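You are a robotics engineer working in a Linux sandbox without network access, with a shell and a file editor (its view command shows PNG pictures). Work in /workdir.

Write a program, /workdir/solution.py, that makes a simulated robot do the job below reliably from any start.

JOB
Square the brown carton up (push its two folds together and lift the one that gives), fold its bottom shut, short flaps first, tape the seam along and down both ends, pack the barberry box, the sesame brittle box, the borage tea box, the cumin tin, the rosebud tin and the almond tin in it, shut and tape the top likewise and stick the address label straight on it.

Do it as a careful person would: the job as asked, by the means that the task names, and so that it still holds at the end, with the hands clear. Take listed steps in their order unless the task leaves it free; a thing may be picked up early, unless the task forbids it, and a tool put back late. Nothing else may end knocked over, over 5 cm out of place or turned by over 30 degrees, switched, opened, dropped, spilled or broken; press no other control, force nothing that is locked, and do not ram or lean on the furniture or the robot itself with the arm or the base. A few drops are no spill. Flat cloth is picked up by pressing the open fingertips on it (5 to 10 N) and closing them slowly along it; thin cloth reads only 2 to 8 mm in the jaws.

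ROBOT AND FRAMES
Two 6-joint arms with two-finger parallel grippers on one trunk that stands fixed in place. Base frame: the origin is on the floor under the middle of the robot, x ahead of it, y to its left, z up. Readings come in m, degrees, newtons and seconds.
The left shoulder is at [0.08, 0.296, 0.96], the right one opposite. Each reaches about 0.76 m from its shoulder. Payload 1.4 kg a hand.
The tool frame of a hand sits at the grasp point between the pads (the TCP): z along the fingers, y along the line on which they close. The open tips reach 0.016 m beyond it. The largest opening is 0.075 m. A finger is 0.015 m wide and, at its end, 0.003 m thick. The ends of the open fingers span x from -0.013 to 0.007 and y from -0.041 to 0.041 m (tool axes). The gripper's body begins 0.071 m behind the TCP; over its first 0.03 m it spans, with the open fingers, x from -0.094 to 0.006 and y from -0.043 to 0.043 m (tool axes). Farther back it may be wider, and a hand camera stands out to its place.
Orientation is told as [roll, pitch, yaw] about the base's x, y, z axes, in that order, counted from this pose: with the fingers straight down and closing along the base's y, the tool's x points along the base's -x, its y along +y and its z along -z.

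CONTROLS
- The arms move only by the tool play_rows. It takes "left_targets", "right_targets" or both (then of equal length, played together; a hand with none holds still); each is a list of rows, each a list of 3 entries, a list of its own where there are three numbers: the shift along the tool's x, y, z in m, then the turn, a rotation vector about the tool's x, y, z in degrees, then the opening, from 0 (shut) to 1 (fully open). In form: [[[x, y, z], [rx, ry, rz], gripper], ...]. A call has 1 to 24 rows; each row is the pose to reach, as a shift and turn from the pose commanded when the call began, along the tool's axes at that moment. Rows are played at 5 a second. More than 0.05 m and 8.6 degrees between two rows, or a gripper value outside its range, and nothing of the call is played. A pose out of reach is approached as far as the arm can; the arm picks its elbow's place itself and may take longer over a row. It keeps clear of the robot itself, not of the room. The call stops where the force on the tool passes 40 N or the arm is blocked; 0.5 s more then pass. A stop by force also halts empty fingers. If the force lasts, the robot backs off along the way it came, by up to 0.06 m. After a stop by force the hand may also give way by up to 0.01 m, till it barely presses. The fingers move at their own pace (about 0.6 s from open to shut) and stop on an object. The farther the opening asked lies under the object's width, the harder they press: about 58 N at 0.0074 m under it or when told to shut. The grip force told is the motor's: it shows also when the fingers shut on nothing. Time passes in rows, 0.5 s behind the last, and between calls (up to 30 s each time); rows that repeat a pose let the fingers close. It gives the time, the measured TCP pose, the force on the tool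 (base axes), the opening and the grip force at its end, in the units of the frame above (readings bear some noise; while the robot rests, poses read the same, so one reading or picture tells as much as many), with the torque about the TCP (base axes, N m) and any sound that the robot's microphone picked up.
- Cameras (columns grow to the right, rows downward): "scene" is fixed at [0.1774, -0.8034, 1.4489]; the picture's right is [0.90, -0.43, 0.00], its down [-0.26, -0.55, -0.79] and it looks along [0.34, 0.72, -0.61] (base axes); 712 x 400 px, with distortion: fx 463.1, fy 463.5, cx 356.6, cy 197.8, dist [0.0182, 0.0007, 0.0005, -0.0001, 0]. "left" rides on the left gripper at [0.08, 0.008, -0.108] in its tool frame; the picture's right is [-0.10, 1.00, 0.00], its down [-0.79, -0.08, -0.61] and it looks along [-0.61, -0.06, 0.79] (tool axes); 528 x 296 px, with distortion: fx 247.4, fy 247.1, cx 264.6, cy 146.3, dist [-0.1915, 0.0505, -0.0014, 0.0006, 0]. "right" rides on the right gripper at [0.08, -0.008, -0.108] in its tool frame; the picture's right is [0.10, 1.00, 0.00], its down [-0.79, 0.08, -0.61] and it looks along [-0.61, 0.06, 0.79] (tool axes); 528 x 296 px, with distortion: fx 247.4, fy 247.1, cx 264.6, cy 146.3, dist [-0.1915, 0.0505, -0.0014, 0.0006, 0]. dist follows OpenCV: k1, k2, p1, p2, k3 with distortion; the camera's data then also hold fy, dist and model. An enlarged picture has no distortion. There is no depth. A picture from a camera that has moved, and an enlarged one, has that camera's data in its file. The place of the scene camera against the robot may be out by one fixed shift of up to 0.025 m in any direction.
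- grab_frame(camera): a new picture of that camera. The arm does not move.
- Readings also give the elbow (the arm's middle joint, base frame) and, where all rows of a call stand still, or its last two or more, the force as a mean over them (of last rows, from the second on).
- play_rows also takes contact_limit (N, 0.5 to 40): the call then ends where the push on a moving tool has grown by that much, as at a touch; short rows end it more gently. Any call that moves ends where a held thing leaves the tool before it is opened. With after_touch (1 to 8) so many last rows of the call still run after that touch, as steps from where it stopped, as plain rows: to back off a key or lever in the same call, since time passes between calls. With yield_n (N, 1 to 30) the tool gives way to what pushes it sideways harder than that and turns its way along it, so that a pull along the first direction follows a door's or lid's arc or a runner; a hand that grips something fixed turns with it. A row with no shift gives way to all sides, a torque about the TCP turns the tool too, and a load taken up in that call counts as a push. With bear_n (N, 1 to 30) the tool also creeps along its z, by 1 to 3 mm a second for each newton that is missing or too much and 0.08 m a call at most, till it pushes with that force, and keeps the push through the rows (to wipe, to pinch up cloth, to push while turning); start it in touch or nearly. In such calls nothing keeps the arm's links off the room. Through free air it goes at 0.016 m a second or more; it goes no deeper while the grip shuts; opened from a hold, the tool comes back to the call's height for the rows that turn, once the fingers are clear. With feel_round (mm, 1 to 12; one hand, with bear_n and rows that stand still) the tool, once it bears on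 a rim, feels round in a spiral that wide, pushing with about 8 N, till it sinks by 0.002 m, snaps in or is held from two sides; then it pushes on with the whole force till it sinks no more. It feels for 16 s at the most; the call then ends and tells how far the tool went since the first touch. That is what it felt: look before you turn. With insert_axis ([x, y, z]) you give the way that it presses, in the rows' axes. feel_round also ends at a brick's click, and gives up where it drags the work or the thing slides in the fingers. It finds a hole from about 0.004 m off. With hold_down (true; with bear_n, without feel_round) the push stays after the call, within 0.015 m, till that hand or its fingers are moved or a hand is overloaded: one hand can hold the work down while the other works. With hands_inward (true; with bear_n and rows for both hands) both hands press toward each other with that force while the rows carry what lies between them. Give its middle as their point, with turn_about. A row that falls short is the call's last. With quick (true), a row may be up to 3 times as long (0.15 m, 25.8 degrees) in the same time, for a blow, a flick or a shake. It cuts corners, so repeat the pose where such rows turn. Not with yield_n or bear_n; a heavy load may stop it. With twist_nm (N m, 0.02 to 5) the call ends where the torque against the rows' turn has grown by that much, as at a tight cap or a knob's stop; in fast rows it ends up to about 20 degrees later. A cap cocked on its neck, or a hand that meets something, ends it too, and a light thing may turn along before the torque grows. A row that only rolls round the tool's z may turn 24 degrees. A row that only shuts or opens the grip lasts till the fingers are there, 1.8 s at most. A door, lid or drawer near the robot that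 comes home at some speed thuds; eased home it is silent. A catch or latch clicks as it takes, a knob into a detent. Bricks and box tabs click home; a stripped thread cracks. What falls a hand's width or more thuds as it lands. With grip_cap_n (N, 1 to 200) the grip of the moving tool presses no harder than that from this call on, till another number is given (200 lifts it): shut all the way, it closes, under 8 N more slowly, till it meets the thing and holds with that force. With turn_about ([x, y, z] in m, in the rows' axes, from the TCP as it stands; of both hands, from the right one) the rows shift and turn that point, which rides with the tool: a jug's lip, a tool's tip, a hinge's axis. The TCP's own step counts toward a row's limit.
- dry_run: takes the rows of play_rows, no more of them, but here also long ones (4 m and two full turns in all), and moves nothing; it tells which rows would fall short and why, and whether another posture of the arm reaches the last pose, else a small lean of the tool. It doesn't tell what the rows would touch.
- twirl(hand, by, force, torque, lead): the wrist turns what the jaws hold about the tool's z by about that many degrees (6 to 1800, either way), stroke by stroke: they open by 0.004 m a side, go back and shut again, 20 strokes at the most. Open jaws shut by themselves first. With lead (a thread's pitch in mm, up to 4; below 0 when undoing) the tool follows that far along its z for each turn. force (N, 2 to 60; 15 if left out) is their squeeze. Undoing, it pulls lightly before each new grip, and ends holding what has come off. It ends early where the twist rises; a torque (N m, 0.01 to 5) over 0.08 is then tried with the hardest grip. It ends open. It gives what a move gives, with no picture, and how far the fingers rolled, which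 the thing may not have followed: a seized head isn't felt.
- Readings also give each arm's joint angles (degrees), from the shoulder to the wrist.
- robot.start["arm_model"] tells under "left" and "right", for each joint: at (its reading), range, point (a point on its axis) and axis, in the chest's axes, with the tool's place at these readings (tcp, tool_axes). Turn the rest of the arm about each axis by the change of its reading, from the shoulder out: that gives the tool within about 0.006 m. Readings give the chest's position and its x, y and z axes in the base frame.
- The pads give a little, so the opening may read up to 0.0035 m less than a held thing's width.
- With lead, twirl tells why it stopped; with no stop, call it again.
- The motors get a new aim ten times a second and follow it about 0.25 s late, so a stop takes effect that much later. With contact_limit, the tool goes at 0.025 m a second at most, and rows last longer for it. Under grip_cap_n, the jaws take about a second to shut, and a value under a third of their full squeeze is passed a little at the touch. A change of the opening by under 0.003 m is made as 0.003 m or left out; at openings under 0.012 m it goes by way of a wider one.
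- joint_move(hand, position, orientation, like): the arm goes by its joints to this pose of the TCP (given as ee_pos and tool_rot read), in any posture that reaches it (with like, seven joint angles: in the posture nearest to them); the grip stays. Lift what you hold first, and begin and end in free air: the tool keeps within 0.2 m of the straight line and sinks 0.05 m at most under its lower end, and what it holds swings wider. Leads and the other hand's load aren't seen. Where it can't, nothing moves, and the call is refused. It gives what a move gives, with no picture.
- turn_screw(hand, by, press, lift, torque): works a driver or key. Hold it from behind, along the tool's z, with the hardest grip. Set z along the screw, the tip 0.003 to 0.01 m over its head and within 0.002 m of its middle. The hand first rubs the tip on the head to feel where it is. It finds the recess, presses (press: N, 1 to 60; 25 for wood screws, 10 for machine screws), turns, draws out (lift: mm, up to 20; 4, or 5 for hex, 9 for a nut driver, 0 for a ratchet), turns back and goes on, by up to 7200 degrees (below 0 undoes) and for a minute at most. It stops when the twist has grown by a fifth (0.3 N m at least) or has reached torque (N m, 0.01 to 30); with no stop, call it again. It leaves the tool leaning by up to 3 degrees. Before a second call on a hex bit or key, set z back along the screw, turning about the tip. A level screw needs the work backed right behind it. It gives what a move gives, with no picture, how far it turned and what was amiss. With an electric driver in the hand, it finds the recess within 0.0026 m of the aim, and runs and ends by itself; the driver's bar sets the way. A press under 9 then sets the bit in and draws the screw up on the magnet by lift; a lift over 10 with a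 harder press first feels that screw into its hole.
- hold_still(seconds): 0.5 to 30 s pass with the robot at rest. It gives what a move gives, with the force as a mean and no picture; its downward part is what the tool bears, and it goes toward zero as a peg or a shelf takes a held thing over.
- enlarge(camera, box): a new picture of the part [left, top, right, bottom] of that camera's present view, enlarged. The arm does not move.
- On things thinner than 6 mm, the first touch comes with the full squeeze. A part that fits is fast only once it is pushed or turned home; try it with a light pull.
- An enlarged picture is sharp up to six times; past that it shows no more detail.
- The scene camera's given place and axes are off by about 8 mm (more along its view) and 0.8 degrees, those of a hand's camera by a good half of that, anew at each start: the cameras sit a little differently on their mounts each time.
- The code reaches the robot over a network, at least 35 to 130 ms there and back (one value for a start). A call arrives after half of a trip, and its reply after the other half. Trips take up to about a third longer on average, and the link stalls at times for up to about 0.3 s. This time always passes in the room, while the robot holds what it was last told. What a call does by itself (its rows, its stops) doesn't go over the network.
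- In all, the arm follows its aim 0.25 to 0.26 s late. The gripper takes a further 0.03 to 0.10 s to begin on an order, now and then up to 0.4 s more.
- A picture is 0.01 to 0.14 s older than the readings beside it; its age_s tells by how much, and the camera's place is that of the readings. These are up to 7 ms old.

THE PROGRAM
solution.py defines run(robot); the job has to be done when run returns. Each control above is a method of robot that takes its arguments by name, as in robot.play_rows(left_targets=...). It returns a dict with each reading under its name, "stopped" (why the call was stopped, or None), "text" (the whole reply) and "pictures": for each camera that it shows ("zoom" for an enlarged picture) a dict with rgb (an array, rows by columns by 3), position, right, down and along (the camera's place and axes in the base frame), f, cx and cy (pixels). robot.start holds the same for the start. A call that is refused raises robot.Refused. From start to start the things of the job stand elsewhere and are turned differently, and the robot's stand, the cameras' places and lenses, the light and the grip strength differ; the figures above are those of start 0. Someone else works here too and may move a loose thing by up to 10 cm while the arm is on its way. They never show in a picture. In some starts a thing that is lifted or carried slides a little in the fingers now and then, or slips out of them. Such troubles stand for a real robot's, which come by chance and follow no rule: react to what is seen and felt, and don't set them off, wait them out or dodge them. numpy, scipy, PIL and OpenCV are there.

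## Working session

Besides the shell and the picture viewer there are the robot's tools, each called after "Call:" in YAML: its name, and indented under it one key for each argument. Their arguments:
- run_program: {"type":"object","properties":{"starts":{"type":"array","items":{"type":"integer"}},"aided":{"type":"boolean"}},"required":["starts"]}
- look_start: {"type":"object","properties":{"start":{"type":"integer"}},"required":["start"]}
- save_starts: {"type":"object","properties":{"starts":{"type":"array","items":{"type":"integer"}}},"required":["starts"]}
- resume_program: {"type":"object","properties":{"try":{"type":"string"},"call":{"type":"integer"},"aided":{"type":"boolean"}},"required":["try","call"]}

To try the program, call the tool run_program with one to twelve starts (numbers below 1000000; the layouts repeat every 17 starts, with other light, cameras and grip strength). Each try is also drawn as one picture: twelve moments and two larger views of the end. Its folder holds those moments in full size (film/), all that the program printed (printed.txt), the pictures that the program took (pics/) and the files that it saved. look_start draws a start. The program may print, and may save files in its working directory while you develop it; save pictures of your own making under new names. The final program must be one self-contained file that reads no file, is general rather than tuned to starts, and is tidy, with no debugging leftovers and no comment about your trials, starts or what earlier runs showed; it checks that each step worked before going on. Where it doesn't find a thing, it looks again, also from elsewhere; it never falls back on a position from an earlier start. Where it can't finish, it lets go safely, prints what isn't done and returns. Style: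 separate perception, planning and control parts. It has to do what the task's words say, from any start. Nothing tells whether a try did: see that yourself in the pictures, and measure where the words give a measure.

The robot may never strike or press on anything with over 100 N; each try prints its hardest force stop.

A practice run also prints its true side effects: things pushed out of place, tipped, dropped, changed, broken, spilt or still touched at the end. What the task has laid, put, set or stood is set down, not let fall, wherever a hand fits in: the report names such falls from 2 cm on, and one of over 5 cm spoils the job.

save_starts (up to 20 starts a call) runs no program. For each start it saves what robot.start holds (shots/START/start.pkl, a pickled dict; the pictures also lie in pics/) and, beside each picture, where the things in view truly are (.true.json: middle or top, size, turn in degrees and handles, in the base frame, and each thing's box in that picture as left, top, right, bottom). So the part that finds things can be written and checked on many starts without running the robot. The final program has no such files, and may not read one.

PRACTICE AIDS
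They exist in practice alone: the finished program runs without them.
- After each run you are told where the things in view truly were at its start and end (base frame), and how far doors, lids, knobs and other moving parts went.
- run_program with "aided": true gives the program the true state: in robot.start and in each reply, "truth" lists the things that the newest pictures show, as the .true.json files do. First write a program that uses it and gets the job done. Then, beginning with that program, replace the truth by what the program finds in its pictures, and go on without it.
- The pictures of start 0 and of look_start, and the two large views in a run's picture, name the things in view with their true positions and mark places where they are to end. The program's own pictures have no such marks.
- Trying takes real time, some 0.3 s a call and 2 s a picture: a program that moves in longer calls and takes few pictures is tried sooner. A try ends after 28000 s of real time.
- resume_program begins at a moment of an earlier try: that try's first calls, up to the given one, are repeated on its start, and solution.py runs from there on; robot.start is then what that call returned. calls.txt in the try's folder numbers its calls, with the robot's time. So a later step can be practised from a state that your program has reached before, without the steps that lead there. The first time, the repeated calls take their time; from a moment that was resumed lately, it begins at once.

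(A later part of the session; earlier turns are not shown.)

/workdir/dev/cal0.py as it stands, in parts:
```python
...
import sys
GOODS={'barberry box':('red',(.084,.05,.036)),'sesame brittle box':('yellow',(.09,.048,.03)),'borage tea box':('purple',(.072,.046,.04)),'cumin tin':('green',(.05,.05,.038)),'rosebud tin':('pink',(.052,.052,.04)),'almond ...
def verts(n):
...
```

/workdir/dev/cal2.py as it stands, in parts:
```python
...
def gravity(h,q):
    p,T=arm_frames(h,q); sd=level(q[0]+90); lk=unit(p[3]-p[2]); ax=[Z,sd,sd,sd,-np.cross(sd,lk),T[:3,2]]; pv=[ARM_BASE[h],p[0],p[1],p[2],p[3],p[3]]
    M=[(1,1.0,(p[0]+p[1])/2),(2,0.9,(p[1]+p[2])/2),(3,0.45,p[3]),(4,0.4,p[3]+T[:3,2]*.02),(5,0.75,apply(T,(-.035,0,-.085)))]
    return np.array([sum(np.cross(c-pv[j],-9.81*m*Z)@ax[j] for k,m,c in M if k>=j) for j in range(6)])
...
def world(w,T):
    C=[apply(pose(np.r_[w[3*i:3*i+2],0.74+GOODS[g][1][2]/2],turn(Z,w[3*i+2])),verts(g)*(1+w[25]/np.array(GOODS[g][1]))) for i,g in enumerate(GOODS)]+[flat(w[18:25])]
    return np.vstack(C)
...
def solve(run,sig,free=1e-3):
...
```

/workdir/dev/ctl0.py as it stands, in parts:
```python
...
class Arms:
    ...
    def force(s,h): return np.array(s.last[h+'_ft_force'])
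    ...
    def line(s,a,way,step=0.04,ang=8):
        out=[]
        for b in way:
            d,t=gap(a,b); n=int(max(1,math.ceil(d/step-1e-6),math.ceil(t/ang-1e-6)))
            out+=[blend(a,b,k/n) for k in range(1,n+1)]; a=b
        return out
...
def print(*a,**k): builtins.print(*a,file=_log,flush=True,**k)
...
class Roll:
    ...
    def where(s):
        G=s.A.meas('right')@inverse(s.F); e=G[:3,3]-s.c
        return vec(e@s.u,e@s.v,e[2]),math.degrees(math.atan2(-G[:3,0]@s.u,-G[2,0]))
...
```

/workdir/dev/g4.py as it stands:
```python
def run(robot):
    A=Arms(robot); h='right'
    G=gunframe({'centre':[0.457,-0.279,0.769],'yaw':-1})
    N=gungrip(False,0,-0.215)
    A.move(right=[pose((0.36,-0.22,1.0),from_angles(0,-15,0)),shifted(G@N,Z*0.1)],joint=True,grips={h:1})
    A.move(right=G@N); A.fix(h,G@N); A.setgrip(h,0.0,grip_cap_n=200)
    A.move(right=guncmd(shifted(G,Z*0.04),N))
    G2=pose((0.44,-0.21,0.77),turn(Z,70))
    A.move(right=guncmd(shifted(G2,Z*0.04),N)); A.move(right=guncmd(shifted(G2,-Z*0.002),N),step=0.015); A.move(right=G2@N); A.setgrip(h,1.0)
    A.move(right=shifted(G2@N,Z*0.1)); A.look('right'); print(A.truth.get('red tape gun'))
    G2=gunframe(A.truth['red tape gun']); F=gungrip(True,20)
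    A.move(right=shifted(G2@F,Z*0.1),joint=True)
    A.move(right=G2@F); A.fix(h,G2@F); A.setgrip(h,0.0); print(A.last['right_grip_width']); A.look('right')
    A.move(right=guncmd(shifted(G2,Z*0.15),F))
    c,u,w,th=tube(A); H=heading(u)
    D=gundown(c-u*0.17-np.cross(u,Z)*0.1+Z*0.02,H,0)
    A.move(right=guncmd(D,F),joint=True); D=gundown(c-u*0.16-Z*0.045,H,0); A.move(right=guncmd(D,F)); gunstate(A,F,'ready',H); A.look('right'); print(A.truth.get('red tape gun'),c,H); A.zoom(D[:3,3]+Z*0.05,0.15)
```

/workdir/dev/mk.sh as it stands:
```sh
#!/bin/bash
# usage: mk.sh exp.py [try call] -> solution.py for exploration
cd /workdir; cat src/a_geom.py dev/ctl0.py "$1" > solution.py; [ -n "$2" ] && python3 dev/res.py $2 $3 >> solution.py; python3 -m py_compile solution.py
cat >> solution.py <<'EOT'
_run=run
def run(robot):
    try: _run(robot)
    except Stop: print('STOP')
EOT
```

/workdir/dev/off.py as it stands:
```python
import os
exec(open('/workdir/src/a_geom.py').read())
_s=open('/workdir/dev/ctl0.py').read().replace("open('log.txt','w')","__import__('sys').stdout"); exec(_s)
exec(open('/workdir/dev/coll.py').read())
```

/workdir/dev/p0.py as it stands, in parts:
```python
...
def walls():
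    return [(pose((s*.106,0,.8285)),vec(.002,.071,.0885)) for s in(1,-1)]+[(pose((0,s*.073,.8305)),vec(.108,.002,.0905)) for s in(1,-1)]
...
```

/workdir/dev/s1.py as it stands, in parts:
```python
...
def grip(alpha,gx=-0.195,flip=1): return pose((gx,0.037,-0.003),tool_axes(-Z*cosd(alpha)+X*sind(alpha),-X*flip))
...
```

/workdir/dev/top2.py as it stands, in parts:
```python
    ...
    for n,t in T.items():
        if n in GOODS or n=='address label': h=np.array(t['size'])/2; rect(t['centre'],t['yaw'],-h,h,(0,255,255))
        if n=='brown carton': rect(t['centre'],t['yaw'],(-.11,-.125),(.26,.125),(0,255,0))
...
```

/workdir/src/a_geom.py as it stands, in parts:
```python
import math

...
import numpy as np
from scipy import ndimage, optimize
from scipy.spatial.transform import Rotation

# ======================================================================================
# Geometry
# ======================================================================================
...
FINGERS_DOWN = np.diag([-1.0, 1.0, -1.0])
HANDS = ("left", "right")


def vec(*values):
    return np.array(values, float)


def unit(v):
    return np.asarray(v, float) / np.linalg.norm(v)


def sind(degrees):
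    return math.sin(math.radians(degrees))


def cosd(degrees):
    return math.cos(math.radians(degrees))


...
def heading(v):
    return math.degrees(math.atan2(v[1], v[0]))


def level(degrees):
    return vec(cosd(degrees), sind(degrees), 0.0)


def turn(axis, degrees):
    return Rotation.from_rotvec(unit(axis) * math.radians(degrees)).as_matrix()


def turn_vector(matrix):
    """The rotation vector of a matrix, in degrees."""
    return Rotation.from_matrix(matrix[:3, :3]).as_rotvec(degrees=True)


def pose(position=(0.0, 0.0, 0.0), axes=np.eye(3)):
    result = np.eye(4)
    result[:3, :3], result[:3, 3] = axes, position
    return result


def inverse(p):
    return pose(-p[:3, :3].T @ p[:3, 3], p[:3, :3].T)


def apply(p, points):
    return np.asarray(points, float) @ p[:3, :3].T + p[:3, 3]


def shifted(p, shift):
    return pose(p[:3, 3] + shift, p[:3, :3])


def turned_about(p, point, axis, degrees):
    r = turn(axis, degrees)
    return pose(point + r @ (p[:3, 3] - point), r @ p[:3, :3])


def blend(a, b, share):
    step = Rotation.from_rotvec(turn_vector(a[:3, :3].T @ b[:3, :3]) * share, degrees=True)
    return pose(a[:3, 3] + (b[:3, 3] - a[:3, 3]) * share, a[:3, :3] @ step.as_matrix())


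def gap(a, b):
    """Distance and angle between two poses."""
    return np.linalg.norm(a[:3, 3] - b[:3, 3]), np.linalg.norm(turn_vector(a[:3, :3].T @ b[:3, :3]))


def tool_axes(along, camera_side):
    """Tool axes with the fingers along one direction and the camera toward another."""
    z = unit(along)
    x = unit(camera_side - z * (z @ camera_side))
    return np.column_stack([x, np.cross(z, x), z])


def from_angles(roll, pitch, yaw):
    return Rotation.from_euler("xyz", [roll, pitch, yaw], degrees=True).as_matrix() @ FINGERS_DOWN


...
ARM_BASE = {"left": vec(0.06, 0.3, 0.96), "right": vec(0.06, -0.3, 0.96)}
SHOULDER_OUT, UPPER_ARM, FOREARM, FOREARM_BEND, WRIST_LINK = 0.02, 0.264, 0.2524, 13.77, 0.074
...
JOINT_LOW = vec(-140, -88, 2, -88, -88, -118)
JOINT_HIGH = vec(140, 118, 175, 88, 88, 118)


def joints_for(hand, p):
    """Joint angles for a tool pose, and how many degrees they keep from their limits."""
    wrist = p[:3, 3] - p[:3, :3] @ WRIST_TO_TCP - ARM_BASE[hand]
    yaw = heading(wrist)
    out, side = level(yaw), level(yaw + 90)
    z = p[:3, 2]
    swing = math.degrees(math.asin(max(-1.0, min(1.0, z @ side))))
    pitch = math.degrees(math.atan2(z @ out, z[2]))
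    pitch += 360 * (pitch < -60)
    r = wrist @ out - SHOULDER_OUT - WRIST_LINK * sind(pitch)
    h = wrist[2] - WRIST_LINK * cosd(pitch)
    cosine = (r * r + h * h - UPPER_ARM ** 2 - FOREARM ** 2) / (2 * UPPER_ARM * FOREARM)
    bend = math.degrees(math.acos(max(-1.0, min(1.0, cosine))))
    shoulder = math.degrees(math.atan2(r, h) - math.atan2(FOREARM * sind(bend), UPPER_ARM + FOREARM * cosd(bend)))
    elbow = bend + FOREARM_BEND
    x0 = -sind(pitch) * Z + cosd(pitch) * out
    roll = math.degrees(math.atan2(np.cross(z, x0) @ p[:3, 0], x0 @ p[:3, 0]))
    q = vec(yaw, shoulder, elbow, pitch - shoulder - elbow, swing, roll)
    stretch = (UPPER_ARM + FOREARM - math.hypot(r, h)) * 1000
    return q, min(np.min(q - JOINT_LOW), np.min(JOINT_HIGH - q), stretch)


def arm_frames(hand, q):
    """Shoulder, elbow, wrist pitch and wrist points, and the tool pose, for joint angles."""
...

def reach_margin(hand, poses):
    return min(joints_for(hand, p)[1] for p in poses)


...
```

```bash
cd /workdir && cp src/a_geom.py dev/geom0.py && sed -i 's#/workdir/src/a_geom.py#/workdir/dev/geom0.py#' dev/off.py && sed -i 's#src/a_geom.py#dev/geom0.py#' dev/mk.sh && python3 - <<'E'
s=open('src/a_geom.py').read()
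head=s[:s.index("# ======================================================================================\n# The arms' kinematics")]
head=head.replace('HANDS = ("left", "right")\n','HANDS = ("left", "right")\nSIDE = {"left": 1, "right": -1}\nOTHER = {"left": "right", "right": "left"}\n')
head=head.replace('''def unit(v):''','''def cross(a, b):
    return vec(a[1] * b[2] - a[2] * b[1], a[2] * b[0] - a[0] * b[2], a[0] * b[1] - a[1] * b[0])


def unit(v):''').replace("np.cross","cross")
head=head.rstrip()+'''


def to_angles(axes):
    return Rotation.from_matrix(axes @ FINGERS_DOWN.T).as_euler("xyz", degrees=True)


def nudge(values):
    """A small shift (m) and turn (degrees) as a pose."""
    return pose(values[:3], Rotation.from_rotvec(values[3:], degrees=True).as_matrix())


def lying(x, y, degrees, z):
    return pose((x, y, z), turn(Z, degrees))


def block(low, high):
    return np.array([(x, y, z) for x in (low[0], high[0]) for y in (low[1], high[1]) for z in (low[2], high[2])], float)


def drum(x, y, radius, low, high):
    return np.array([(x + radius * cosd(a), y + radius * sind(a), z) for a in range(0, 360, 15) for z in (low, high)])


def depth_inside(polygon, points):
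    """How far points lie inside a convex polygon whose corners run anticlockwise."""
    edges = np.roll(polygon, -1, 0) - polygon
    normals = edges[:, ::-1] * vec(-1, 1) / (np.linalg.norm(edges, axis=1, keepdims=True) + 1e-12)
    return np.min(points @ normals.T - np.sum(polygon * normals, axis=1), axis=1)


def robust_fit(residuals, x, tolerance, weight=1.0, steps=3):
    """Gauss-Newton with outliers played down. x counts in standard deviations from what was expected."""
    misses = residuals(x)
    slopes = np.column_stack([(residuals(x + step) - misses) / 0.01 for step in np.eye(len(x)) * 0.01])
    for _ in range(steps):
        trust = weight / (1 + (misses / tolerance) ** 2)
        normal = slopes.T @ (slopes * trust[:, None]) + np.eye(len(x))
        x = x - np.linalg.solve(normal, slopes.T @ (trust * misses) + x)
        misses = residuals(x)
    return x, np.sqrt(np.diag(np.linalg.inv(normal)))


'''
kin=s[s.index("# ======================================================================================\n# The arms' kinematics"):s.index("def reach_margin")].replace("np.cross","cross")
kin=kin.replace('''"""Joint angles for a tool pose, and how many degrees they keep from their limits."""''','''"""Joint angles for a tool pose, and the millimetres by which the arm could stretch further."""''').replace('''    stretch = (UPPER_ARM + FOREARM - math.hypot(r, h)) * 1000
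    return q, min(np.min(q - JOINT_LOW), np.min(JOINT_HIGH - q), stretch)''','''    return q, (UPPER_ARM + FOREARM - math.hypot(r, h)) * 1000''')
kin=kin.replace("JOINT_HIGH = vec(140, 118, 175, 88, 88, 118)\n",'''JOINT_HIGH = vec(140, 118, 175, 88, 88, 118)
MOTOR_GIVE = np.degrees(1 / vec(78, 78, 78, 11, 11, 10))  # degrees per N m
GEAR_GIVE = vec(0.03, 0.045, 0.02, 0.3, 0.3, 0.3)  # the same, hidden from the readings
GEAR_SAG = vec(0, 0.1, 0, 0.1, 0.13, 0.07)  # play that the weight takes up
GEAR_LAG = vec(0.11, 0.04, 0.03, 0.02, 0.05, 0.03)  # play that the last movement takes up
LINK_WEIGHTS = vec(9.8, 8.8, 4.4, 3.9, 7.4)
''')
kin+='''def joint_torques(hand, q, loads):
    """Torques of (force, point) pairs about the joints, and the torques of the arm's own weight."""
    points, tool = arm_frames(hand, q)
    side = level(q[0] + 90)
    axes = np.array([Z, side, side, side, cross(unit(points[3] - points[2]), side), tool[:3, 2]])
    pivots = np.vstack([ARM_BASE[hand], points, points[3]])
    outer = sum((np.sum(np.cross(point - pivots, force) * axes, axis=1) for force, point in loads), np.zeros(6))
    centres = np.array([points[:2].mean(0), points[1:3].mean(0), points[3], points[3], apply(tool, (-0.035, 0, -0.085))])
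    levers = np.cross(axes, Z)
    moments = levers @ centres.T - np.sum(levers * pivots, axis=1)[:, None]
    return outer, np.triu(moments, -1) @ LINK_WEIGHTS


class Arm:
    """Ties one arm's readings to where it truly is: joint offsets, camera mount and stand."""

    SPREAD = vec(0.8, 0.5, 0.5, 3, 2, 1.5, 0.004, 0.004, 0.004, 0.5, 0.5, 0.5, 0.015, 0.008, 0.008, 0.5, 0.8)

    def __init__(self, hand, errors=np.zeros(17)):
        self.hand = hand
        errors = errors * self.SPREAD
        self.offsets, self.mount = errors[:6], nudge(errors[6:12])
        self.stand = pose(ARM_BASE[hand]) @ nudge(np.r_[errors[12:], 0]) @ pose(-ARM_BASE[hand])

    def give(self, q, loads=()):
        """How far the links yield beyond their readings while the tool exerts the loads."""
        outer, weight = joint_torques(self.hand, q, loads)
        return GEAR_GIVE * (weight - outer) + GEAR_SAG * np.tanh((weight - outer) / 0.1)

    def pose_at(self, q):
        return self.stand @ arm_frames(self.hand, q)[1]

    def joints(self, p):
        """The links' true angles for a true pose, and their distance from the limits."""
        q, stretch = joints_for(self.hand, inverse(self.stand) @ p)
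        return q, min(self.margin(q), stretch)

    def margin(self, q):
        return min(np.min(q - self.offsets - JOINT_LOW), np.min(JOINT_HIGH - q + self.offsets))

    def reading(self, p, loads=()):
        """The joint readings at which the tool truly is at p."""
        q = self.joints(p)[0]
        return q - self.offsets - self.give(q, loads)

    def order(self, p, loads=()):
        """The joint angles to order, so that the soft arm exerts the loads at p."""
        return self.reading(p, loads) + MOTOR_GIVE * joint_torques(self.hand, self.joints(p)[0], loads)[0]
'''
open('src/a_geom.py','w').write(head+kin)
E
cat > /tmp/t.py <<'E'
exec(open('/workdir/dev/cal2.py').read()); g0=gravity; l0=loaded
q=vec(20,15,110,40,30,50); T=arm_frames('left',q)[1]; L=joints_for('left',l0('left',T,vec(3,4,-8)))[0]-q; G=g0('left',q)
exec(open('/workdir/src/a_geom.py').read())
o,w=joint_torques('left',q,[(vec(3,4,-8),apply(T,(0,0,.016)))]); print(L,o*MOTOR_GIVE,G,w,sep='\n')
E
python3 /tmp/t.py
```

```text
[ 0.3359  1.792   0.606  -3.5123 -3.5195  0.0509]
[ 0.336   1.7921  0.6062 -3.5115 -3.5188  0.0508]
[ 0.      7.1474  5.1365  0.4051 -0.3703 -0.0337]
[ 0.      7.1259  5.117   0.3881 -0.3343 -0.0339]
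```

```bash
cd /workdir && cat > src/b_things.py <<'E'


# ======================================================================================
# The things of the job, as boxes and drums
# ======================================================================================

TABLE = 0.74


class Trouble(Exception):
    """A step did not turn out as it should."""


class Solid:
    """A box or an upright drum, with the colour that its outline is known by."""

    def __init__(self, place, half, colour=None, round_=False):
        self.place, self.half, self.colour, self.round = place, np.asarray(half, float), colour, round_

    def moved(self, p):
        return Solid(p @ self.place, self.half, self.colour, self.round)

    def corners(self, shrink=0.0):
        return apply(self.place, (UNIT_DRUM if self.round else UNIT_BLOCK) * (self.half - shrink))


UNIT_BLOCK, UNIT_DRUM = block(-np.ones(3), np.ones(3)), drum(0, 0, 1, -1, 1)


def slab(low, high, colour=None):
    return Solid(pose(np.add(low, high) / 2), np.subtract(high, low) / 2, colour)


GOODS = {
    "barberry box": Solid(pose(), (0.042, 0.025, 0.018), "red"),
    "sesame brittle box": Solid(pose(), (0.045, 0.024, 0.015), "yellow"),
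    "borage tea box": Solid(pose(), (0.036, 0.023, 0.02), "purple"),
    "cumin tin": Solid(pose(), (0.025, 0.025, 0.019), "green", True),
    "rosebud tin": Solid(pose(), (0.026, 0.026, 0.02), "pink", True),
    "almond tin": Solid(pose(), (0.027, 0.027, 0.02), "blue", True),
}

# The gun's frame: from its roller's middle, x away from the handle, y toward the roll.
GUN, LABEL = "tape gun", "address label"
GUN_HEIGHT, GUN_WEIGHT, GUN_MIDDLE = 0.03, 4.4, vec(-0.125, 0.045, 0)
ROLL = vec(-0.1064, 0.0605, 0)
LABEL_HEIGHT = 0.075
SHAPES = {name: [solid] for name, solid in GOODS.items()}
SHAPES[GUN] = [
    Solid(pose(ROLL), (0.0545, 0.0545, 0.025), "orange", True),
    slab((-0.297, 0.026, -0.017), (-0.166, 0.048, 0.017), "red"),
    slab((-0.03, -0.012, -0.03), (0.012, 0.028, 0.026)),
    slab((-0.17, -0.005, -0.03), (-0.03, 0.05, -0.024)),
]
SHAPES[LABEL] = [slab((-0.057, -0.038, -0.0005), (0.057, 0.038, 0.0005), "white")]


def solids_of(name, place):
    return [solid.moved(place) for solid in SHAPES[name]]


class Carton:
    """A tube of four walls. Its frame: x to the back wall, y to the left wall, z to the end being worked on."""

    SIDES = ("left", "right", "front", "back")
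    LENGTH, WIDTH, CARD, FLAP = 0.22, 0.15, 0.004, 0.076

    def __init__(self, place, shear=90.0, flaps=(0, 0, 0, 0), foot=0.0):
        self.place, self.shear, self.foot = place, shear, foot
        self.flaps = dict(zip(self.SIDES, flaps))
        self.v, self.u, self.up, self.centre = place[:3].T
        self.w = -self.u * cosd(shear) + self.v * sind(shear)

    @classmethod
    def standing(cls, x, y, degrees, shear=90.0, flaps=(0, 0, 0, 0), foot=0.0):
        """On its lower flaps (foot 0) or on its shut end (foot 90), its length headed by degrees."""
        return cls(lying(x, y, degrees - 90, TABLE + (0.0525 if foot else 0.1265)), shear, flaps, foot)

    @classmethod
    def on_side(cls, x, y, degrees, shear):
        """Lying on the front wall, whose middle is at x, y, with the bottom flaps toward the robot."""
        u = level(degrees)
        centre = vec(x, y, TABLE + cls.CARD) + (Z * sind(shear) - u * cosd(shear)) * cls.WIDTH / 2
        return cls(pose(centre, np.column_stack([Z, u, cross(Z, u)])), shear)

    def but(self, place=None, shear=None, **flaps):
        flaps = {**self.flaps, **flaps}
        return Carton(self.place if place is None else place, shear or self.shear, [flaps[s] for s in self.SIDES], self.foot)

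    def wall(self, side):
        """A wall's middle, its outward normal, its half width and its half height."""
        sign = 1 if side in ("left", "back") else -1
        if side in HANDS:
            outward, middle, sizes = sign * cross(self.up, self.w), sign * self.u * self.LENGTH / 2, (self.WIDTH / 2, 0.047)
        else:
            outward, middle, sizes = sign * self.v, sign * self.w * self.WIDTH / 2, (self.LENGTH / 2, 0.0505)
        return (self.centre + middle + outward * self.CARD / 2, outward, *sizes)

    def on_flap(self, side, angle, reach):
        """A point in the middle of an upper flap folded by angle, and that flap's outward normal."""
        middle, outward, _, height = self.wall(side)
        along = self.up * cosd(angle) - outward * sind(angle)
        return middle + self.up * height + along * reach, outward * cosd(angle) + self.up * sind(angle)

    def lid(self):
        """The middle of the upper end's surface when it is shut."""
        return self.centre + self.up * 0.0525

    def solids(self):
        def plate(middle, along, normal, width, length):
            return Solid(pose(middle, np.column_stack([cross(along, normal), along, normal])), (width, length, self.CARD / 2), "brown")

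        result = []
        for side in self.SIDES:
            middle, outward, width, height = self.wall(side)
            result.append(plate(middle, self.up, outward, width + 0.001, height))
            for up, angle in ((self.up, self.flaps[side]), (-self.up, self.foot)):
                along = up * cosd(angle) - outward * sind(angle)
                normal = outward * cosd(angle) + up * sind(angle)
                result.append(plate(middle + up * height + along * self.FLAP / 2, along, normal, width - 0.003, self.FLAP / 2))
        return result


class World:
    """What is known of the table and the things on it."""

    def __init__(self):
        self.places = {}
        self.carton = None
        self.outline = None
        self.fixed = [slab((0.15, -1, 0), (1.2, 1, TABLE + 0.08)), slab((0.62, -0.4, 0), (1.2, 0.5, 1.08))]

    def solids(self, *without):
        loose = [s for name, place in self.places.items() if name not in without for s in solids_of(name, place)]
        return self.fixed + loose + (self.carton.solids() if self.carton and "carton" not in without else [])

    def room_on_table(self, points):
        return depth_inside(self.outline, np.atleast_2d(points)[:, :2]).min()


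def hand_parts(width):
    """The corners of a hand's convex parts in the tool frame, for an opening in metres."""
    profile = [(-8, 2, 16), (6, 2, 16), (-40, 16, -24), (-62, 22, -39), (-95, 23, -50), (6, 23, -45), (-95, 23, -62), (6, 23, -62)]
    fingers = [np.array([(x, side * (width * 500 + y * outer), z) for x, y, z in profile for outer in (0, 1)]) / 1000
               for side in (-1, 1)]
    return fingers + [block((-0.095, -0.043, -0.085), (0.008, 0.043, -0.06))]


def box_skin(low, high, step):
    axes = [np.linspace(a, b, max(2, round((b - a) / step) + 1)) for a, b in zip(low, high)]
    points = np.stack(np.meshgrid(*axes), -1).reshape(-1, 3)
    points = points[np.any((points == low) | (points == high), axis=1)]
    return np.column_stack([points, np.zeros(len(points))])


@functools.lru_cache(None)
def hand_balls(millimetres):
    """A hand as rows of (x, y, z, radius) in the tool frame, for an opening."""
    rows = []
    for z in np.linspace(16, -60, 11):
        rear, thick = np.interp(-z, [-16, 24, 39, 50], [-8, -40, -62, -95]), min(23, 2 + 21 * (16 - z) / 61)
        rows += [(x, side * (millimetres / 2 + t), z, 0) for x in np.linspace(rear, 6, max(2, int((6 - rear) / 14) + 1))
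                 for side in (-1, 1) for t in (0, thick)]
    motor = [(-44, 0, z, 28) for z in (-100, -120, -140)]
    camera = [(x, 0, -120, 6) for x in range(-10, 80, 12)] + [(92, 0, -115, 18)]
    return np.vstack([rows, box_skin((-95, -41, -85), (6, 41, -62), 16), motor, camera]) / 1000


WRIST_BALLS = np.array([(-76, 0, 7, 31), (-75, 0, -58, 24), (0, 0, 0, 30), (0, 20, -74, 33), (0, -20, -74, 33)]) / 1000
LINK_BALLS = 16


def put(p, balls):
    return np.column_stack([apply(p, balls[:, :3]), balls[:, 3]])


def balls_of(solids):
    rows = []
    for solid in solids:
        if solid.round:
            skin = np.column_stack([np.vstack([UNIT_DRUM, UNIT_DRUM[::2] * (1, 1, 0)]) * solid.half, np.zeros(72)])
        else:
            skin = box_skin(-solid.half, solid.half, 0.018)
        rows.append(put(solid.place, skin))
    return np.vstack(rows)


def arm_balls(arm, q, width, carried=None):
    """A whole arm as balls; the last LINK_BALLS rows are its upper arm and forearm."""
    points, tool = arm_frames(arm.hand, q)
    link, side = unit(points[3] - points[2]), level(q[0] + 90)
    hand = hand_balls(round(width * 200) * 5)
    shares = np.linspace(0, 0.92, LINK_BALLS // 2)[:, None]
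    links = [np.column_stack([points[k] + (points[k + 1] - points[k]) * shares, shares * 0 + radius])
             for k, radius in enumerate((0.042, 0.033))]
    return put(arm.stand, np.vstack([put(tool, hand if carried is None else np.vstack([carried, hand])),
                                     put(pose(points[3], np.column_stack([cross(side, link), side, link])), WRIST_BALLS), *links]))
E
cat > src/d_plan.py <<'E'


# ======================================================================================
# Planning: clearance, routes through free air, places to look from
# ======================================================================================

BODY = [slab((-0.2, -0.45, 0), (0.172, 0.45, 0.89))] + [
    Solid(pose(base), (0.07, 0.07, 0.07), round_=True) for base in ARM_BASE.values()]
JOINT_REACH = np.radians(vec(0.55, 0.55, 0.42, 0.26, 0.2, 0.14))  # metres of movement per degree, at the most
CAMERA_IN_TOOL = vec(0.08, 0, -0.108)


class Obstacles:
    def __init__(self, solids):
        into = np.array([inverse(s.place) for s in solids])
        self.turns, self.shifts = into[:, :3, :3].transpose(0, 2, 1), into[:, None, :3, 3]
        self.halves, self.round = np.array([s.half for s in solids])[:, None], np.array([s.round for s in solids])

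    def distance(self, balls):
        local = np.abs(balls[:, :3] @ self.turns + self.shifts)
        local[self.round, :, 0] = np.hypot(local[self.round, :, 0], local[self.round, :, 1])
        local[self.round, :, 1] = 0
        beyond = local - self.halves
        return np.min(np.sqrt(np.sum(np.maximum(beyond, 0) ** 2, axis=2)) + np.minimum(beyond.max(2), 0) - balls[:, 3])


BODY_OBSTACLES = Obstacles(BODY)


def balls_apart(a, b):
    return np.min(distance.cdist(a[:, :3], b[:, :3]) - a[:, 3:] - b[:, 3])


class Space:
    """The room that one arm has among the things, the robot's body and the other arm."""

    def __init__(self, arm, width, solids, other, carried=None):
        self.arm, self.width, self.other, self.carried = arm, width, other, carried
        self.obstacles = Obstacles(solids)

    def clearance(self, q):
        balls = arm_balls(self.arm, q, self.width, self.carried)
        least = min(self.obstacles.distance(balls), BODY_OBSTACLES.distance(balls[:-LINK_BALLS]))
        return least if self.other is None else min(least, balls_apart(balls, self.other) - 0.005)

    def ease(self, poses, enough=0.02):
        """How comfortably the tool takes these poses: 1 is ample, under 0 is not at all."""
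        joints = [self.arm.joints(p) for p in poses]
        least = min(1.0, min(margin - 1 for _, margin in joints) / 10)
        return least if least < 0 else min(least, min(self.clearance(q) for q, _ in joints) / enough)

    def route(self, start, goal, wanted=0.025):
        """Joint angles to pass through, or None."""
        ends = [(q, min(wanted, self.clearance(q)) - 0.003) for q in (start, goal)]

        def span(a, b):
            return np.abs(a - b) @ JOINT_REACH

        def advance(a, b):
            """The farthest free point from a toward b."""
            length, gone, reached = span(a, b), 0.0, a
            while True:
                q = a + (b - a) * min(1.0, gone / max(length, 1e-9))
                spare = self.clearance(q) - min(wanted, *[least + 0.12 * span(q, end) for end, least in ends])
                if spare < 0:
                    return reached
                if gone >= length:
                    return b
                reached, gone = q, gone + spare + 0.008

        if advance(start, goal) is goal:
            return [goal]
        random = np.random.default_rng(0)
        low, high = JOINT_LOW + self.arm.offsets + 4, JOINT_HIGH + self.arm.offsets - 4
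        trees = [[(start, None)], [(goal, None)]]
        for attempt in range(1500):
            ours, theirs = trees[attempt % 2], trees[1 - attempt % 2]
            around = ours[random.integers(len(ours))][0]
            target = np.clip(around + random.normal(size=6) * vec(20, 20, 20, 25, 25, 25) * random.uniform(0.2, 1.5), low, high)
            if target[2] < 25:
                continue
            near = min(ours, key=lambda node: span(node[0], target))
            q = advance(near[0], target)
            if span(q, near[0]) < 0.015:
                continue
            ours.append((q, near))
            near = min(theirs, key=lambda node: span(node[0], q))
            if advance(near[0], q) is q:
                path = branch(ours[-1])[::-1] + branch(near)
                return shortened(path[::-1] if attempt % 2 else path, advance)[1:]
        return None


def branch(node):
    return [] if node is None else [node[0]] + branch(node[1])


def shortened(path, advance):
    result, k = [path[0]], 0
    while k < len(path) - 1:
        k = next((j for j in range(len(path) - 1, k + 1, -1) if advance(path[k], path[j]) is path[j]), k + 1)
        result.append(path[k])
    return result


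def best_of(options, score, what):
    """The option with the highest score, which has to be positive."""
    top, choice = max(((score(option), option) for option in options), key=lambda pair: pair[0], default=(0, None))
    if top <= 0:
        raise Trouble(f"there is no room for {what}")
    return choice


def relaxed(arm, p, wanted=5):
    """The pose, pitched forward about its TCP as far as the wrist needs."""
    side = level(arm.joints(p)[0][0] + 90)
    for degrees in range(0, 60, 3):
        pitched = turned_about(p, p[:3, 3], side, -degrees)
        if arm.joints(pitched)[1] >= wanted:
            return pitched
    return p


def backed(p, by):
    return shifted(p, -p[:3, 2] * by)


def at_tips(point, axes):
    """The tool pose with the fingertips at a point."""
    return pose(point - axes[:, 2] * 0.016, axes)


def tips_of(p):
    return p[:3, 3] + p[:3, 2] * 0.016


def camera_on(target, sight, range_, roll):
    """The tool pose whose camera sees a target along a line of sight, just past the fingers."""
    axes = tool_axes(sight, level(heading(sight) + 90) * sind(roll) - Z * cosd(roll) - level(heading(sight)) * cosd(roll)) @ turn(Y, 19)
    return pose(target - unit(sight) * range_ - axes @ CAMERA_IN_TOOL, axes)


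def viewpoint(space, target, range_, bearing, dip):
    """A free pose to look at a target from, as near as can be to the given bearing and dip."""
    options = []
    for db, dd, dr, roll in itertools.product(range(-60, 61, 15), range(-30, 31, 10), (0, -0.05, 0.05), range(-90, 91, 45)):
        if 10 <= dip + dd < 90:
            cost = abs(db) / 30 * cosd(dip) + abs(db) / 200 + abs(dd) / 20 + abs(dr) * 12 + abs(roll) / 200
            options.append((cost, level(bearing + db) * cosd(dip + dd) - Z * sind(dip + dd), range_ + dr, roll))
    for _, sight, far, roll in sorted(options, key=lambda option: option[0]):
        p = camera_on(target, sight, far, roll)
        if space.ease([p], 0.05) > 0.5:
            return p
    raise Trouble("there is no place to look from")
E
cat > src/e_control.py <<'E'


# ======================================================================================
# Control: the two hands, in true poses and wanted forces
# ======================================================================================

FULL_OPENING = 0.075
PARKED = {hand: vec(SIDE[hand] * 50, -20, 110, 60, 0, 0) for hand in HANDS}


class Aim:
    """A true tool pose, and a force to exert there (at the fingertips, unless a point is given)."""

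    def __init__(self, p, force=(0, 0, 0), point=None):
        self.pose, self.force, self.point = p, np.asarray(force, float), tips_of(p) if point is None else point


class Held:
    """A thing in a hand: its place in the tool frame, and its weight."""

    def __init__(self, name, place, weight=0.0, middle=(0, 0, 0)):
        self.name, self.place, self.weight, self.middle = name, place, weight, apply(place, middle)
        self.balls = balls_of(solids_of(name, place))


class Hands:
    def __init__(self, robot, world):
        self.robot, self.world = robot, world
        self.arms = {hand: Arm(hand) for hand in HANDS}
        self.held = dict.fromkeys(HANDS)
        self.grip = dict.fromkeys(HANDS, 1.0)
        self.trim = {hand: np.zeros(6) for hand in HANDS}
        self.sense = {hand: np.zeros(6) for hand in HANDS}
        self.ordered, self.aims, self.angles, self.sounds = {}, {}, {}, []
        self.take(robot.start)

    # Readings

    def take(self, reply):
        self.reply = {key: value for key, value in reply.items() if key != "pictures"}
        self.sounds += [line for line in reply.get("text", "").splitlines() if line.startswith("heard")]
        for hand in HANDS:
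            q = joints_for(hand, self.read_pose(hand))[0]
            change = q - self.angles.get(hand, q)
            self.sense[hand] = np.where(np.abs(change) > 0.3, np.sign(change), self.sense[hand])
            self.angles[hand] = q

    def read_pose(self, hand):
        return pose(self.reply[hand + "_ee_pos"], from_angles(*self.reply[hand + "_tool_rot"]))

    def slack(self, hand):
        """How far the links are from their readings, but for the fixed offsets."""
        loads = self.loads(hand, self.aims[hand]) if hand in self.aims else ()
        return self.arms[hand].give(self.angles[hand] + self.arms[hand].offsets, loads) - GEAR_LAG * self.sense[hand]

    def joints(self, hand):
        return self.angles[hand] + self.arms[hand].offsets + self.slack(hand)

    def pose(self, hand):
        return self.arms[hand].pose_at(self.joints(hand))

    def width(self, hand):
        return self.reply[hand + "_grip_width"]

    def loads(self, hand, aim):
        held = self.held[hand]
        return [(aim.force, aim.point)] + ([(Z * held.weight, apply(aim.pose, held.middle))] if held else [])

    def balls(self, hand):
        return arm_balls(self.arms[hand], self.joints(hand), self.width(hand), self.held[hand] and self.held[hand].balls)

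    def space(self, hand, *without, width=None, alone=False):
        width = self.width(hand) if width is None else width
        other = None if alone else self.balls(OTHER[hand])
        return Space(self.arms[hand], width, self.world.solids(*without), other, self.held[hand] and self.held[hand].balls)

    # Movements

    def resync(self, hand):
        """Order the hand to where it is, so that the ordered pose is known again."""
        here = self.read_pose(hand)
        self.ordered[hand], self.trim[hand] = here, np.zeros(6)
        self.aims[hand] = Aim(self.pose(hand))
        try:
            self.take(self.robot.joint_move(hand=hand, position=here[:3, 3].tolist(), orientation=to_angles(here[:3, :3]).tolist()))
        except self.robot.Refused:
            pass

    def play(self, rows, grips=None, **options):
        """Play ordered poses, given as one list for each hand that moves."""
        self.grip.update(grips or {})
        count = max(map(len, rows.values()))
        rows = {hand: poses + poses[-1:] * (count - len(poses)) for hand, poses in rows.items()}
        for first in range(0, count, 24):
            targets = {}
            for hand, poses in rows.items():
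                steps = [inverse(self.ordered[hand]) @ p for p in poses[first:first + 24]]
                targets[hand + "_targets"] = [[s[:3, 3].tolist(), turn_vector(s).tolist(), float(self.grip[hand])] for s in steps]
            try:
                self.take(self.robot.play_rows(**targets, **options))
            except self.robot.Refused as refusal:
                raise Trouble(f"a move was refused ({refusal})") from None
            reason = self.reply["stopped"] or next((line for line in self.reply["text"].splitlines() if "short" in line), None)
            if reason:
                for hand in rows:
                    self.resync(hand)
                raise Trouble(f"a move ended early ({reason})")
            self.ordered.update({hand: poses[first:first + 24][-1] for hand, poses in rows.items()})

    def order(self, hand, aim):
        q = self.arms[hand].order(aim.pose, self.loads(hand, aim)) + self.trim[hand]
        within = np.clip(q, JOINT_LOW + 0.7, JOINT_HIGH - 0.7)
        if np.abs(q - within).max() > 5 or self.arms[hand].joints(aim.pose)[1] < -5:
            raise Trouble(f"the {hand} hand cannot reach where it is needed")
        return arm_frames(hand, within)[1]

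    def move(self, step=0.02, grips=None, options=None, **paths):
        """Take each named hand straight through its poses or aims; lists of one length keep in step."""
        paths = {hand: [a if isinstance(a, Aim) else Aim(a) for a in (way if isinstance(way, list) else [way])]
                 for hand, way in paths.items()}
        count = max(map(len, paths.values()))
        orders = {hand: [self.ordered[hand]] + [self.order(hand, aim) for aim in way + way[-1:] * (count - len(way))]
                  for hand, way in paths.items()}
        rows = {hand: [] for hand in paths}
        for k in range(count):
            gaps = [gap(way[k], way[k + 1]) for way in orders.values()]
            parts = max(1, *[math.ceil(max(far / step, angle / min(7.5, 500 * step))) for far, angle in gaps])
            for hand, way in orders.items():
                rows[hand] += [within_limits(hand, blend(way[k], way[k + 1], (n + 1) / parts)) for n in range(parts)]
        self.aims.update({hand: way[-1] for hand, way in paths.items()})
        self.play(rows, grips, **(options or {}))

    def settle(self, *hands, within=0.0012):
        """Make up for the joints' friction at the present aims, in free air."""
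        for _ in range(3):
            off = [hand for hand in hands if np.linalg.norm(self.lag(hand)) > within]
            if not off:
                break
            for hand in off:
                self.trim[hand] += 0.8 * (self.arms[hand].joints(self.aims[hand].pose)[0] - self.joints(hand))
            self.move(**{hand: self.aims[hand] for hand in off})

    def lag(self, hand):
        """From the point of the present aim as it is to where it should be."""
        aim = self.aims[hand]
        return aim.point - apply(self.pose(hand) @ inverse(aim.pose), aim.point)

    def set_grip(self, squeeze=None, **widths):
        """Open or shut to widths in metres; squeeze caps the grip force."""
        rows = {hand: [self.ordered[hand]] for hand in widths}
        self.play(rows, {hand: min(1.0, width / FULL_OPENING) for hand, width in widths.items()},
                  **({"grip_cap_n": squeeze} if squeeze else {}))
        if squeeze:
            self.play({hand: poses * 3 for hand, poses in rows.items()})

    def travel(self, hand, goal, width=None):
        """Go through free air to a pose or to joint angles, and open to a width on the way."""
        arm = self.arms[hand]
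        start, goal = self.joints(hand), goal if goal.ndim == 1 else arm.joints(goal)[0]
        space = self.space(hand, width=max(self.width(hand), width or 0))
        route = space.route(start, goal) or space.route(start, goal, 0.012)
        if route is None:
            raise Trouble(f"the {hand} arm finds no way")
        self.trim[hand], rows = np.zeros(6), [self.ordered[hand]]
        for q in route:
            fine = [self.order(hand, Aim(arm.pose_at(start + (q - start) * share)))
                    for share in np.linspace(0, 1, 3 + int(np.abs(q - start) @ JOINT_REACH / 0.01))]
            for p, following in zip(fine, fine[1:]):
                far, angle = gap(rows[-1], following)
                if far > (0.025 if self.held[hand] else 0.04) or angle > 7:
                    rows += spaced(rows[-1], p)
            rows += spaced(rows[-1], fine[-1]) + [fine[-1]]
            start = q
        self.aims[hand] = Aim(arm.pose_at(goal))
        self.play({hand: rows[1:]}, None if width is None else {hand: min(1.0, width / FULL_OPENING)})

    def park(self, *hands):
        for hand in hands:
            if np.abs(self.joints(hand) - PARKED[hand]).max() > 3:
                self.travel(hand, PARKED[hand])


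def spaced(a, b):
    far, angle = gap(a, b)
    parts = max(1, math.ceil(max(far / 0.045, angle / 8)))
    return [blend(a, b, (n + 1) / parts) for n in range(parts)]


def within_limits(hand, p):
    return arm_frames(hand, np.clip(joints_for(hand, p)[0], JOINT_LOW + 0.7, JOINT_HIGH - 0.7))[1]
E
sed -i 's/^import math$/import functools\nimport itertools\nimport math/; s/^from scipy import ndimage, optimize$/from scipy import ndimage\nfrom scipy.spatial import distance/' src/a_geom.py
cat > dev/lib.py <<'E'
import glob,pickle,sys,os,time
for _f in sorted(glob.glob('/workdir/src/*.py')): exec(compile(open(_f).read(),_f,'exec'))
np.set_printoptions(precision=4,suppress=True,linewidth=170)
E
cat > dev/k2.py <<'E'
exec(open('/workdir/dev/lib.py').read())
rng=np.random.default_rng(1); W=World()
def campose(T): return T@pose(CAMERA_IN_TOOL,np.column_stack([Y,vec(-.79,0,-.61),vec(-.61,0,.79)]))
def seen(C,P):
    l=(P-C[:3,3])@C[:3,:3]; x=l[:,0]/l[:,2]; y=l[:,1]/l[:,2]
    return (l[:,2]>.08)&(abs(x)<1.15)&(abs(y)<.6)&~((y>-.1)&(abs(x)<(y+.15)*.9))
card=np.array([(.74+.3*k,y,.76+k) for y in np.linspace(-.15,.25,5) for k in(0,.08,.16,.24)])
for h in HANDS:
    s=SIDE[h]; arm=Arm(h); S=Space(arm,0,W.solids(),arm_balls(Arm(OTHER[h]),PARKED[OTHER[h]],.075))
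    G=np.array([(x,s*y,.76) for x in np.linspace(.22,.75,7) for y in np.linspace(-.2,.68,10)])
    C=[]
    while len(C)<1500:
        q=rng.uniform(JOINT_LOW+10,JOINT_HIGH-10); q[0]=s*rng.uniform(-55,45)
        if q[2]<35: continue
        T=arm.pose_at(q); c=campose(T)
        if c[2,3]<.93 or c[2,3]>1.25: continue
        a,b=seen(c,card),seen(c,G)&(np.linalg.norm(G-c[:3,3],axis=1)<.6)
        if b.sum()<14 or S.clearance(q)<.04: continue
        J=np.array([np.r_[(lambda E:np.r_[E[:3,3]/.004,turn_vector(E)/.35])(inverse(T)@(lambda A:A.pose_at(q+A.offsets)@pose(CAMERA_IN_TOOL)@A.mount@pose(-CAMERA_IN_TOOL))(Arm(h,e*.01)))] for e in np.eye(17)]).T/.01
        J[:,12:]=0; C.append((q,a,b,J[:, :12],inverse(T)))
    H=np.eye(18); cov=np.zeros(len(G)); out=[]
    def full(c):
        R=c[4][:3,:3]; p=inverse(c[4])[:3,3]-vec(.4,0,.9); B=np.block([[R*5,R@np.array([cross(e,p) for e in np.eye(3)]).T*8],[np.zeros((3,3)),R*6]])
        return np.c_[c[3],B]*np.sqrt(c[1].sum()/8+c[2].sum()/40)
    F=[full(c) for c in C]
    for n in range(16):
        sc=[np.linalg.slogdet(H+f.T@f)[1]+.12*np.sum(c[2]*.6**cov) for f,c in zip(F,C)]; i=int(np.argmax(sc)); H+=F[i].T@F[i]; cov+=C[i][2]; out.append(C[i][0].round()); F.pop(i); C.pop(i)
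    d=lambda a,b:np.max(abs(a-b)*vec(2,2,1.5,1,1,1)); o=[PARKED[h]]+out+[PARKED[h]]
    for it in range(20):
        for i in range(1,17):
            for j in range(i+1,17):
                if d(o[i-1],o[j])+d(o[i],o[j+1])<d(o[i-1],o[i])+d(o[j],o[j+1]): o[i:j+1]=o[i:j+1][::-1]
    print(h,[tuple(int(x) for x in q) for q in o[1:-1]]); print(cov.reshape(7,10).astype(int)[::-1])
E
time python3 dev/k2.py
```

```text
left [(32, -34, 157, 21, -50, 94), (23, 10, 151, -77, -53, 81), (-24, -42, 128, 59, 50, 93), (-25, -6, 128, 31, 58, 101), (-47, 0, 125, 27, 56, 97), (-46, 22, 108, 68, 71, 44), (-51, 9, 117, 23, 26, 12), (-55, 54, 47, 76, 39, -96), (-54, 22, 100, 55, 24, -102), (-34, -51, 124, 67, -9, -101), (-41, -49, 134, 64, 18, -84), (6, -2, 162, -28, -73, -101), (12, 33, 99, 67, -67, -59), (33, 35, 74, 60, -30, 32), (44, 22, 95, 53, -32, 56), (43, -4, 103, 67, -27, 43)]
[[1 3 6 7 8 4 2 2 2 2]
 [1 5 7 9 8 7 5 5 4 2]
 [2 6 7 8 7 6 5 6 4 4]
 [3 4 7 9 6 5 7 7 6 3]
 [3 4 7 8 6 7 9 6 4 3]
 [3 4 5 6 7 6 6 5 4 2]
 [1 3 4 5 5 6 5 4 3 2]]
right [(-39, 22, 85, 77, 27, -34), (-41, 30, 83, 70, 52, -44), (-5, 37, 99, 28, 70, 89), (36, 16, 74, 67, 12, 108), (43, 4, 124, -24, -16, 105), (42, -42, 120, 76, -3, 72), (30, -31, 152, 10, 3, -41), (53, -5, 154, 11, -72, -83), (21, 15, 111, 51, -60, -78), (49, 33, 103, 57, -73, -66), (43, 10, 87, 77, -42, -70), (7, 30, 86, 51, 38, -83), (-38, 2, 151, -41, 72, -107), (-28, 25, 139, -69, 64, -76), (-6, -17, 136, 20, 8, 6), (-13, -47, 120, 74, 42, 58)]
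[[ 2  4  4  6  4  4  4  3  2  1]
 [ 4  5 10 11  9  7  6  5  4  3]
 [ 4  7  9 10  8  8  6  6  5  3]
 [ 4  5  8  8  5  6  6  6  5  2]
 [ 3  5  8  8  7  7  7  4  4  1]
 [ 3  4  7  7  6  7  6  5  4  1]
 [ 2  3  4  4  4  7  6  4  2  1]]
real	0m18.744s
user	0m17.238s
sys	0m1.528s
```

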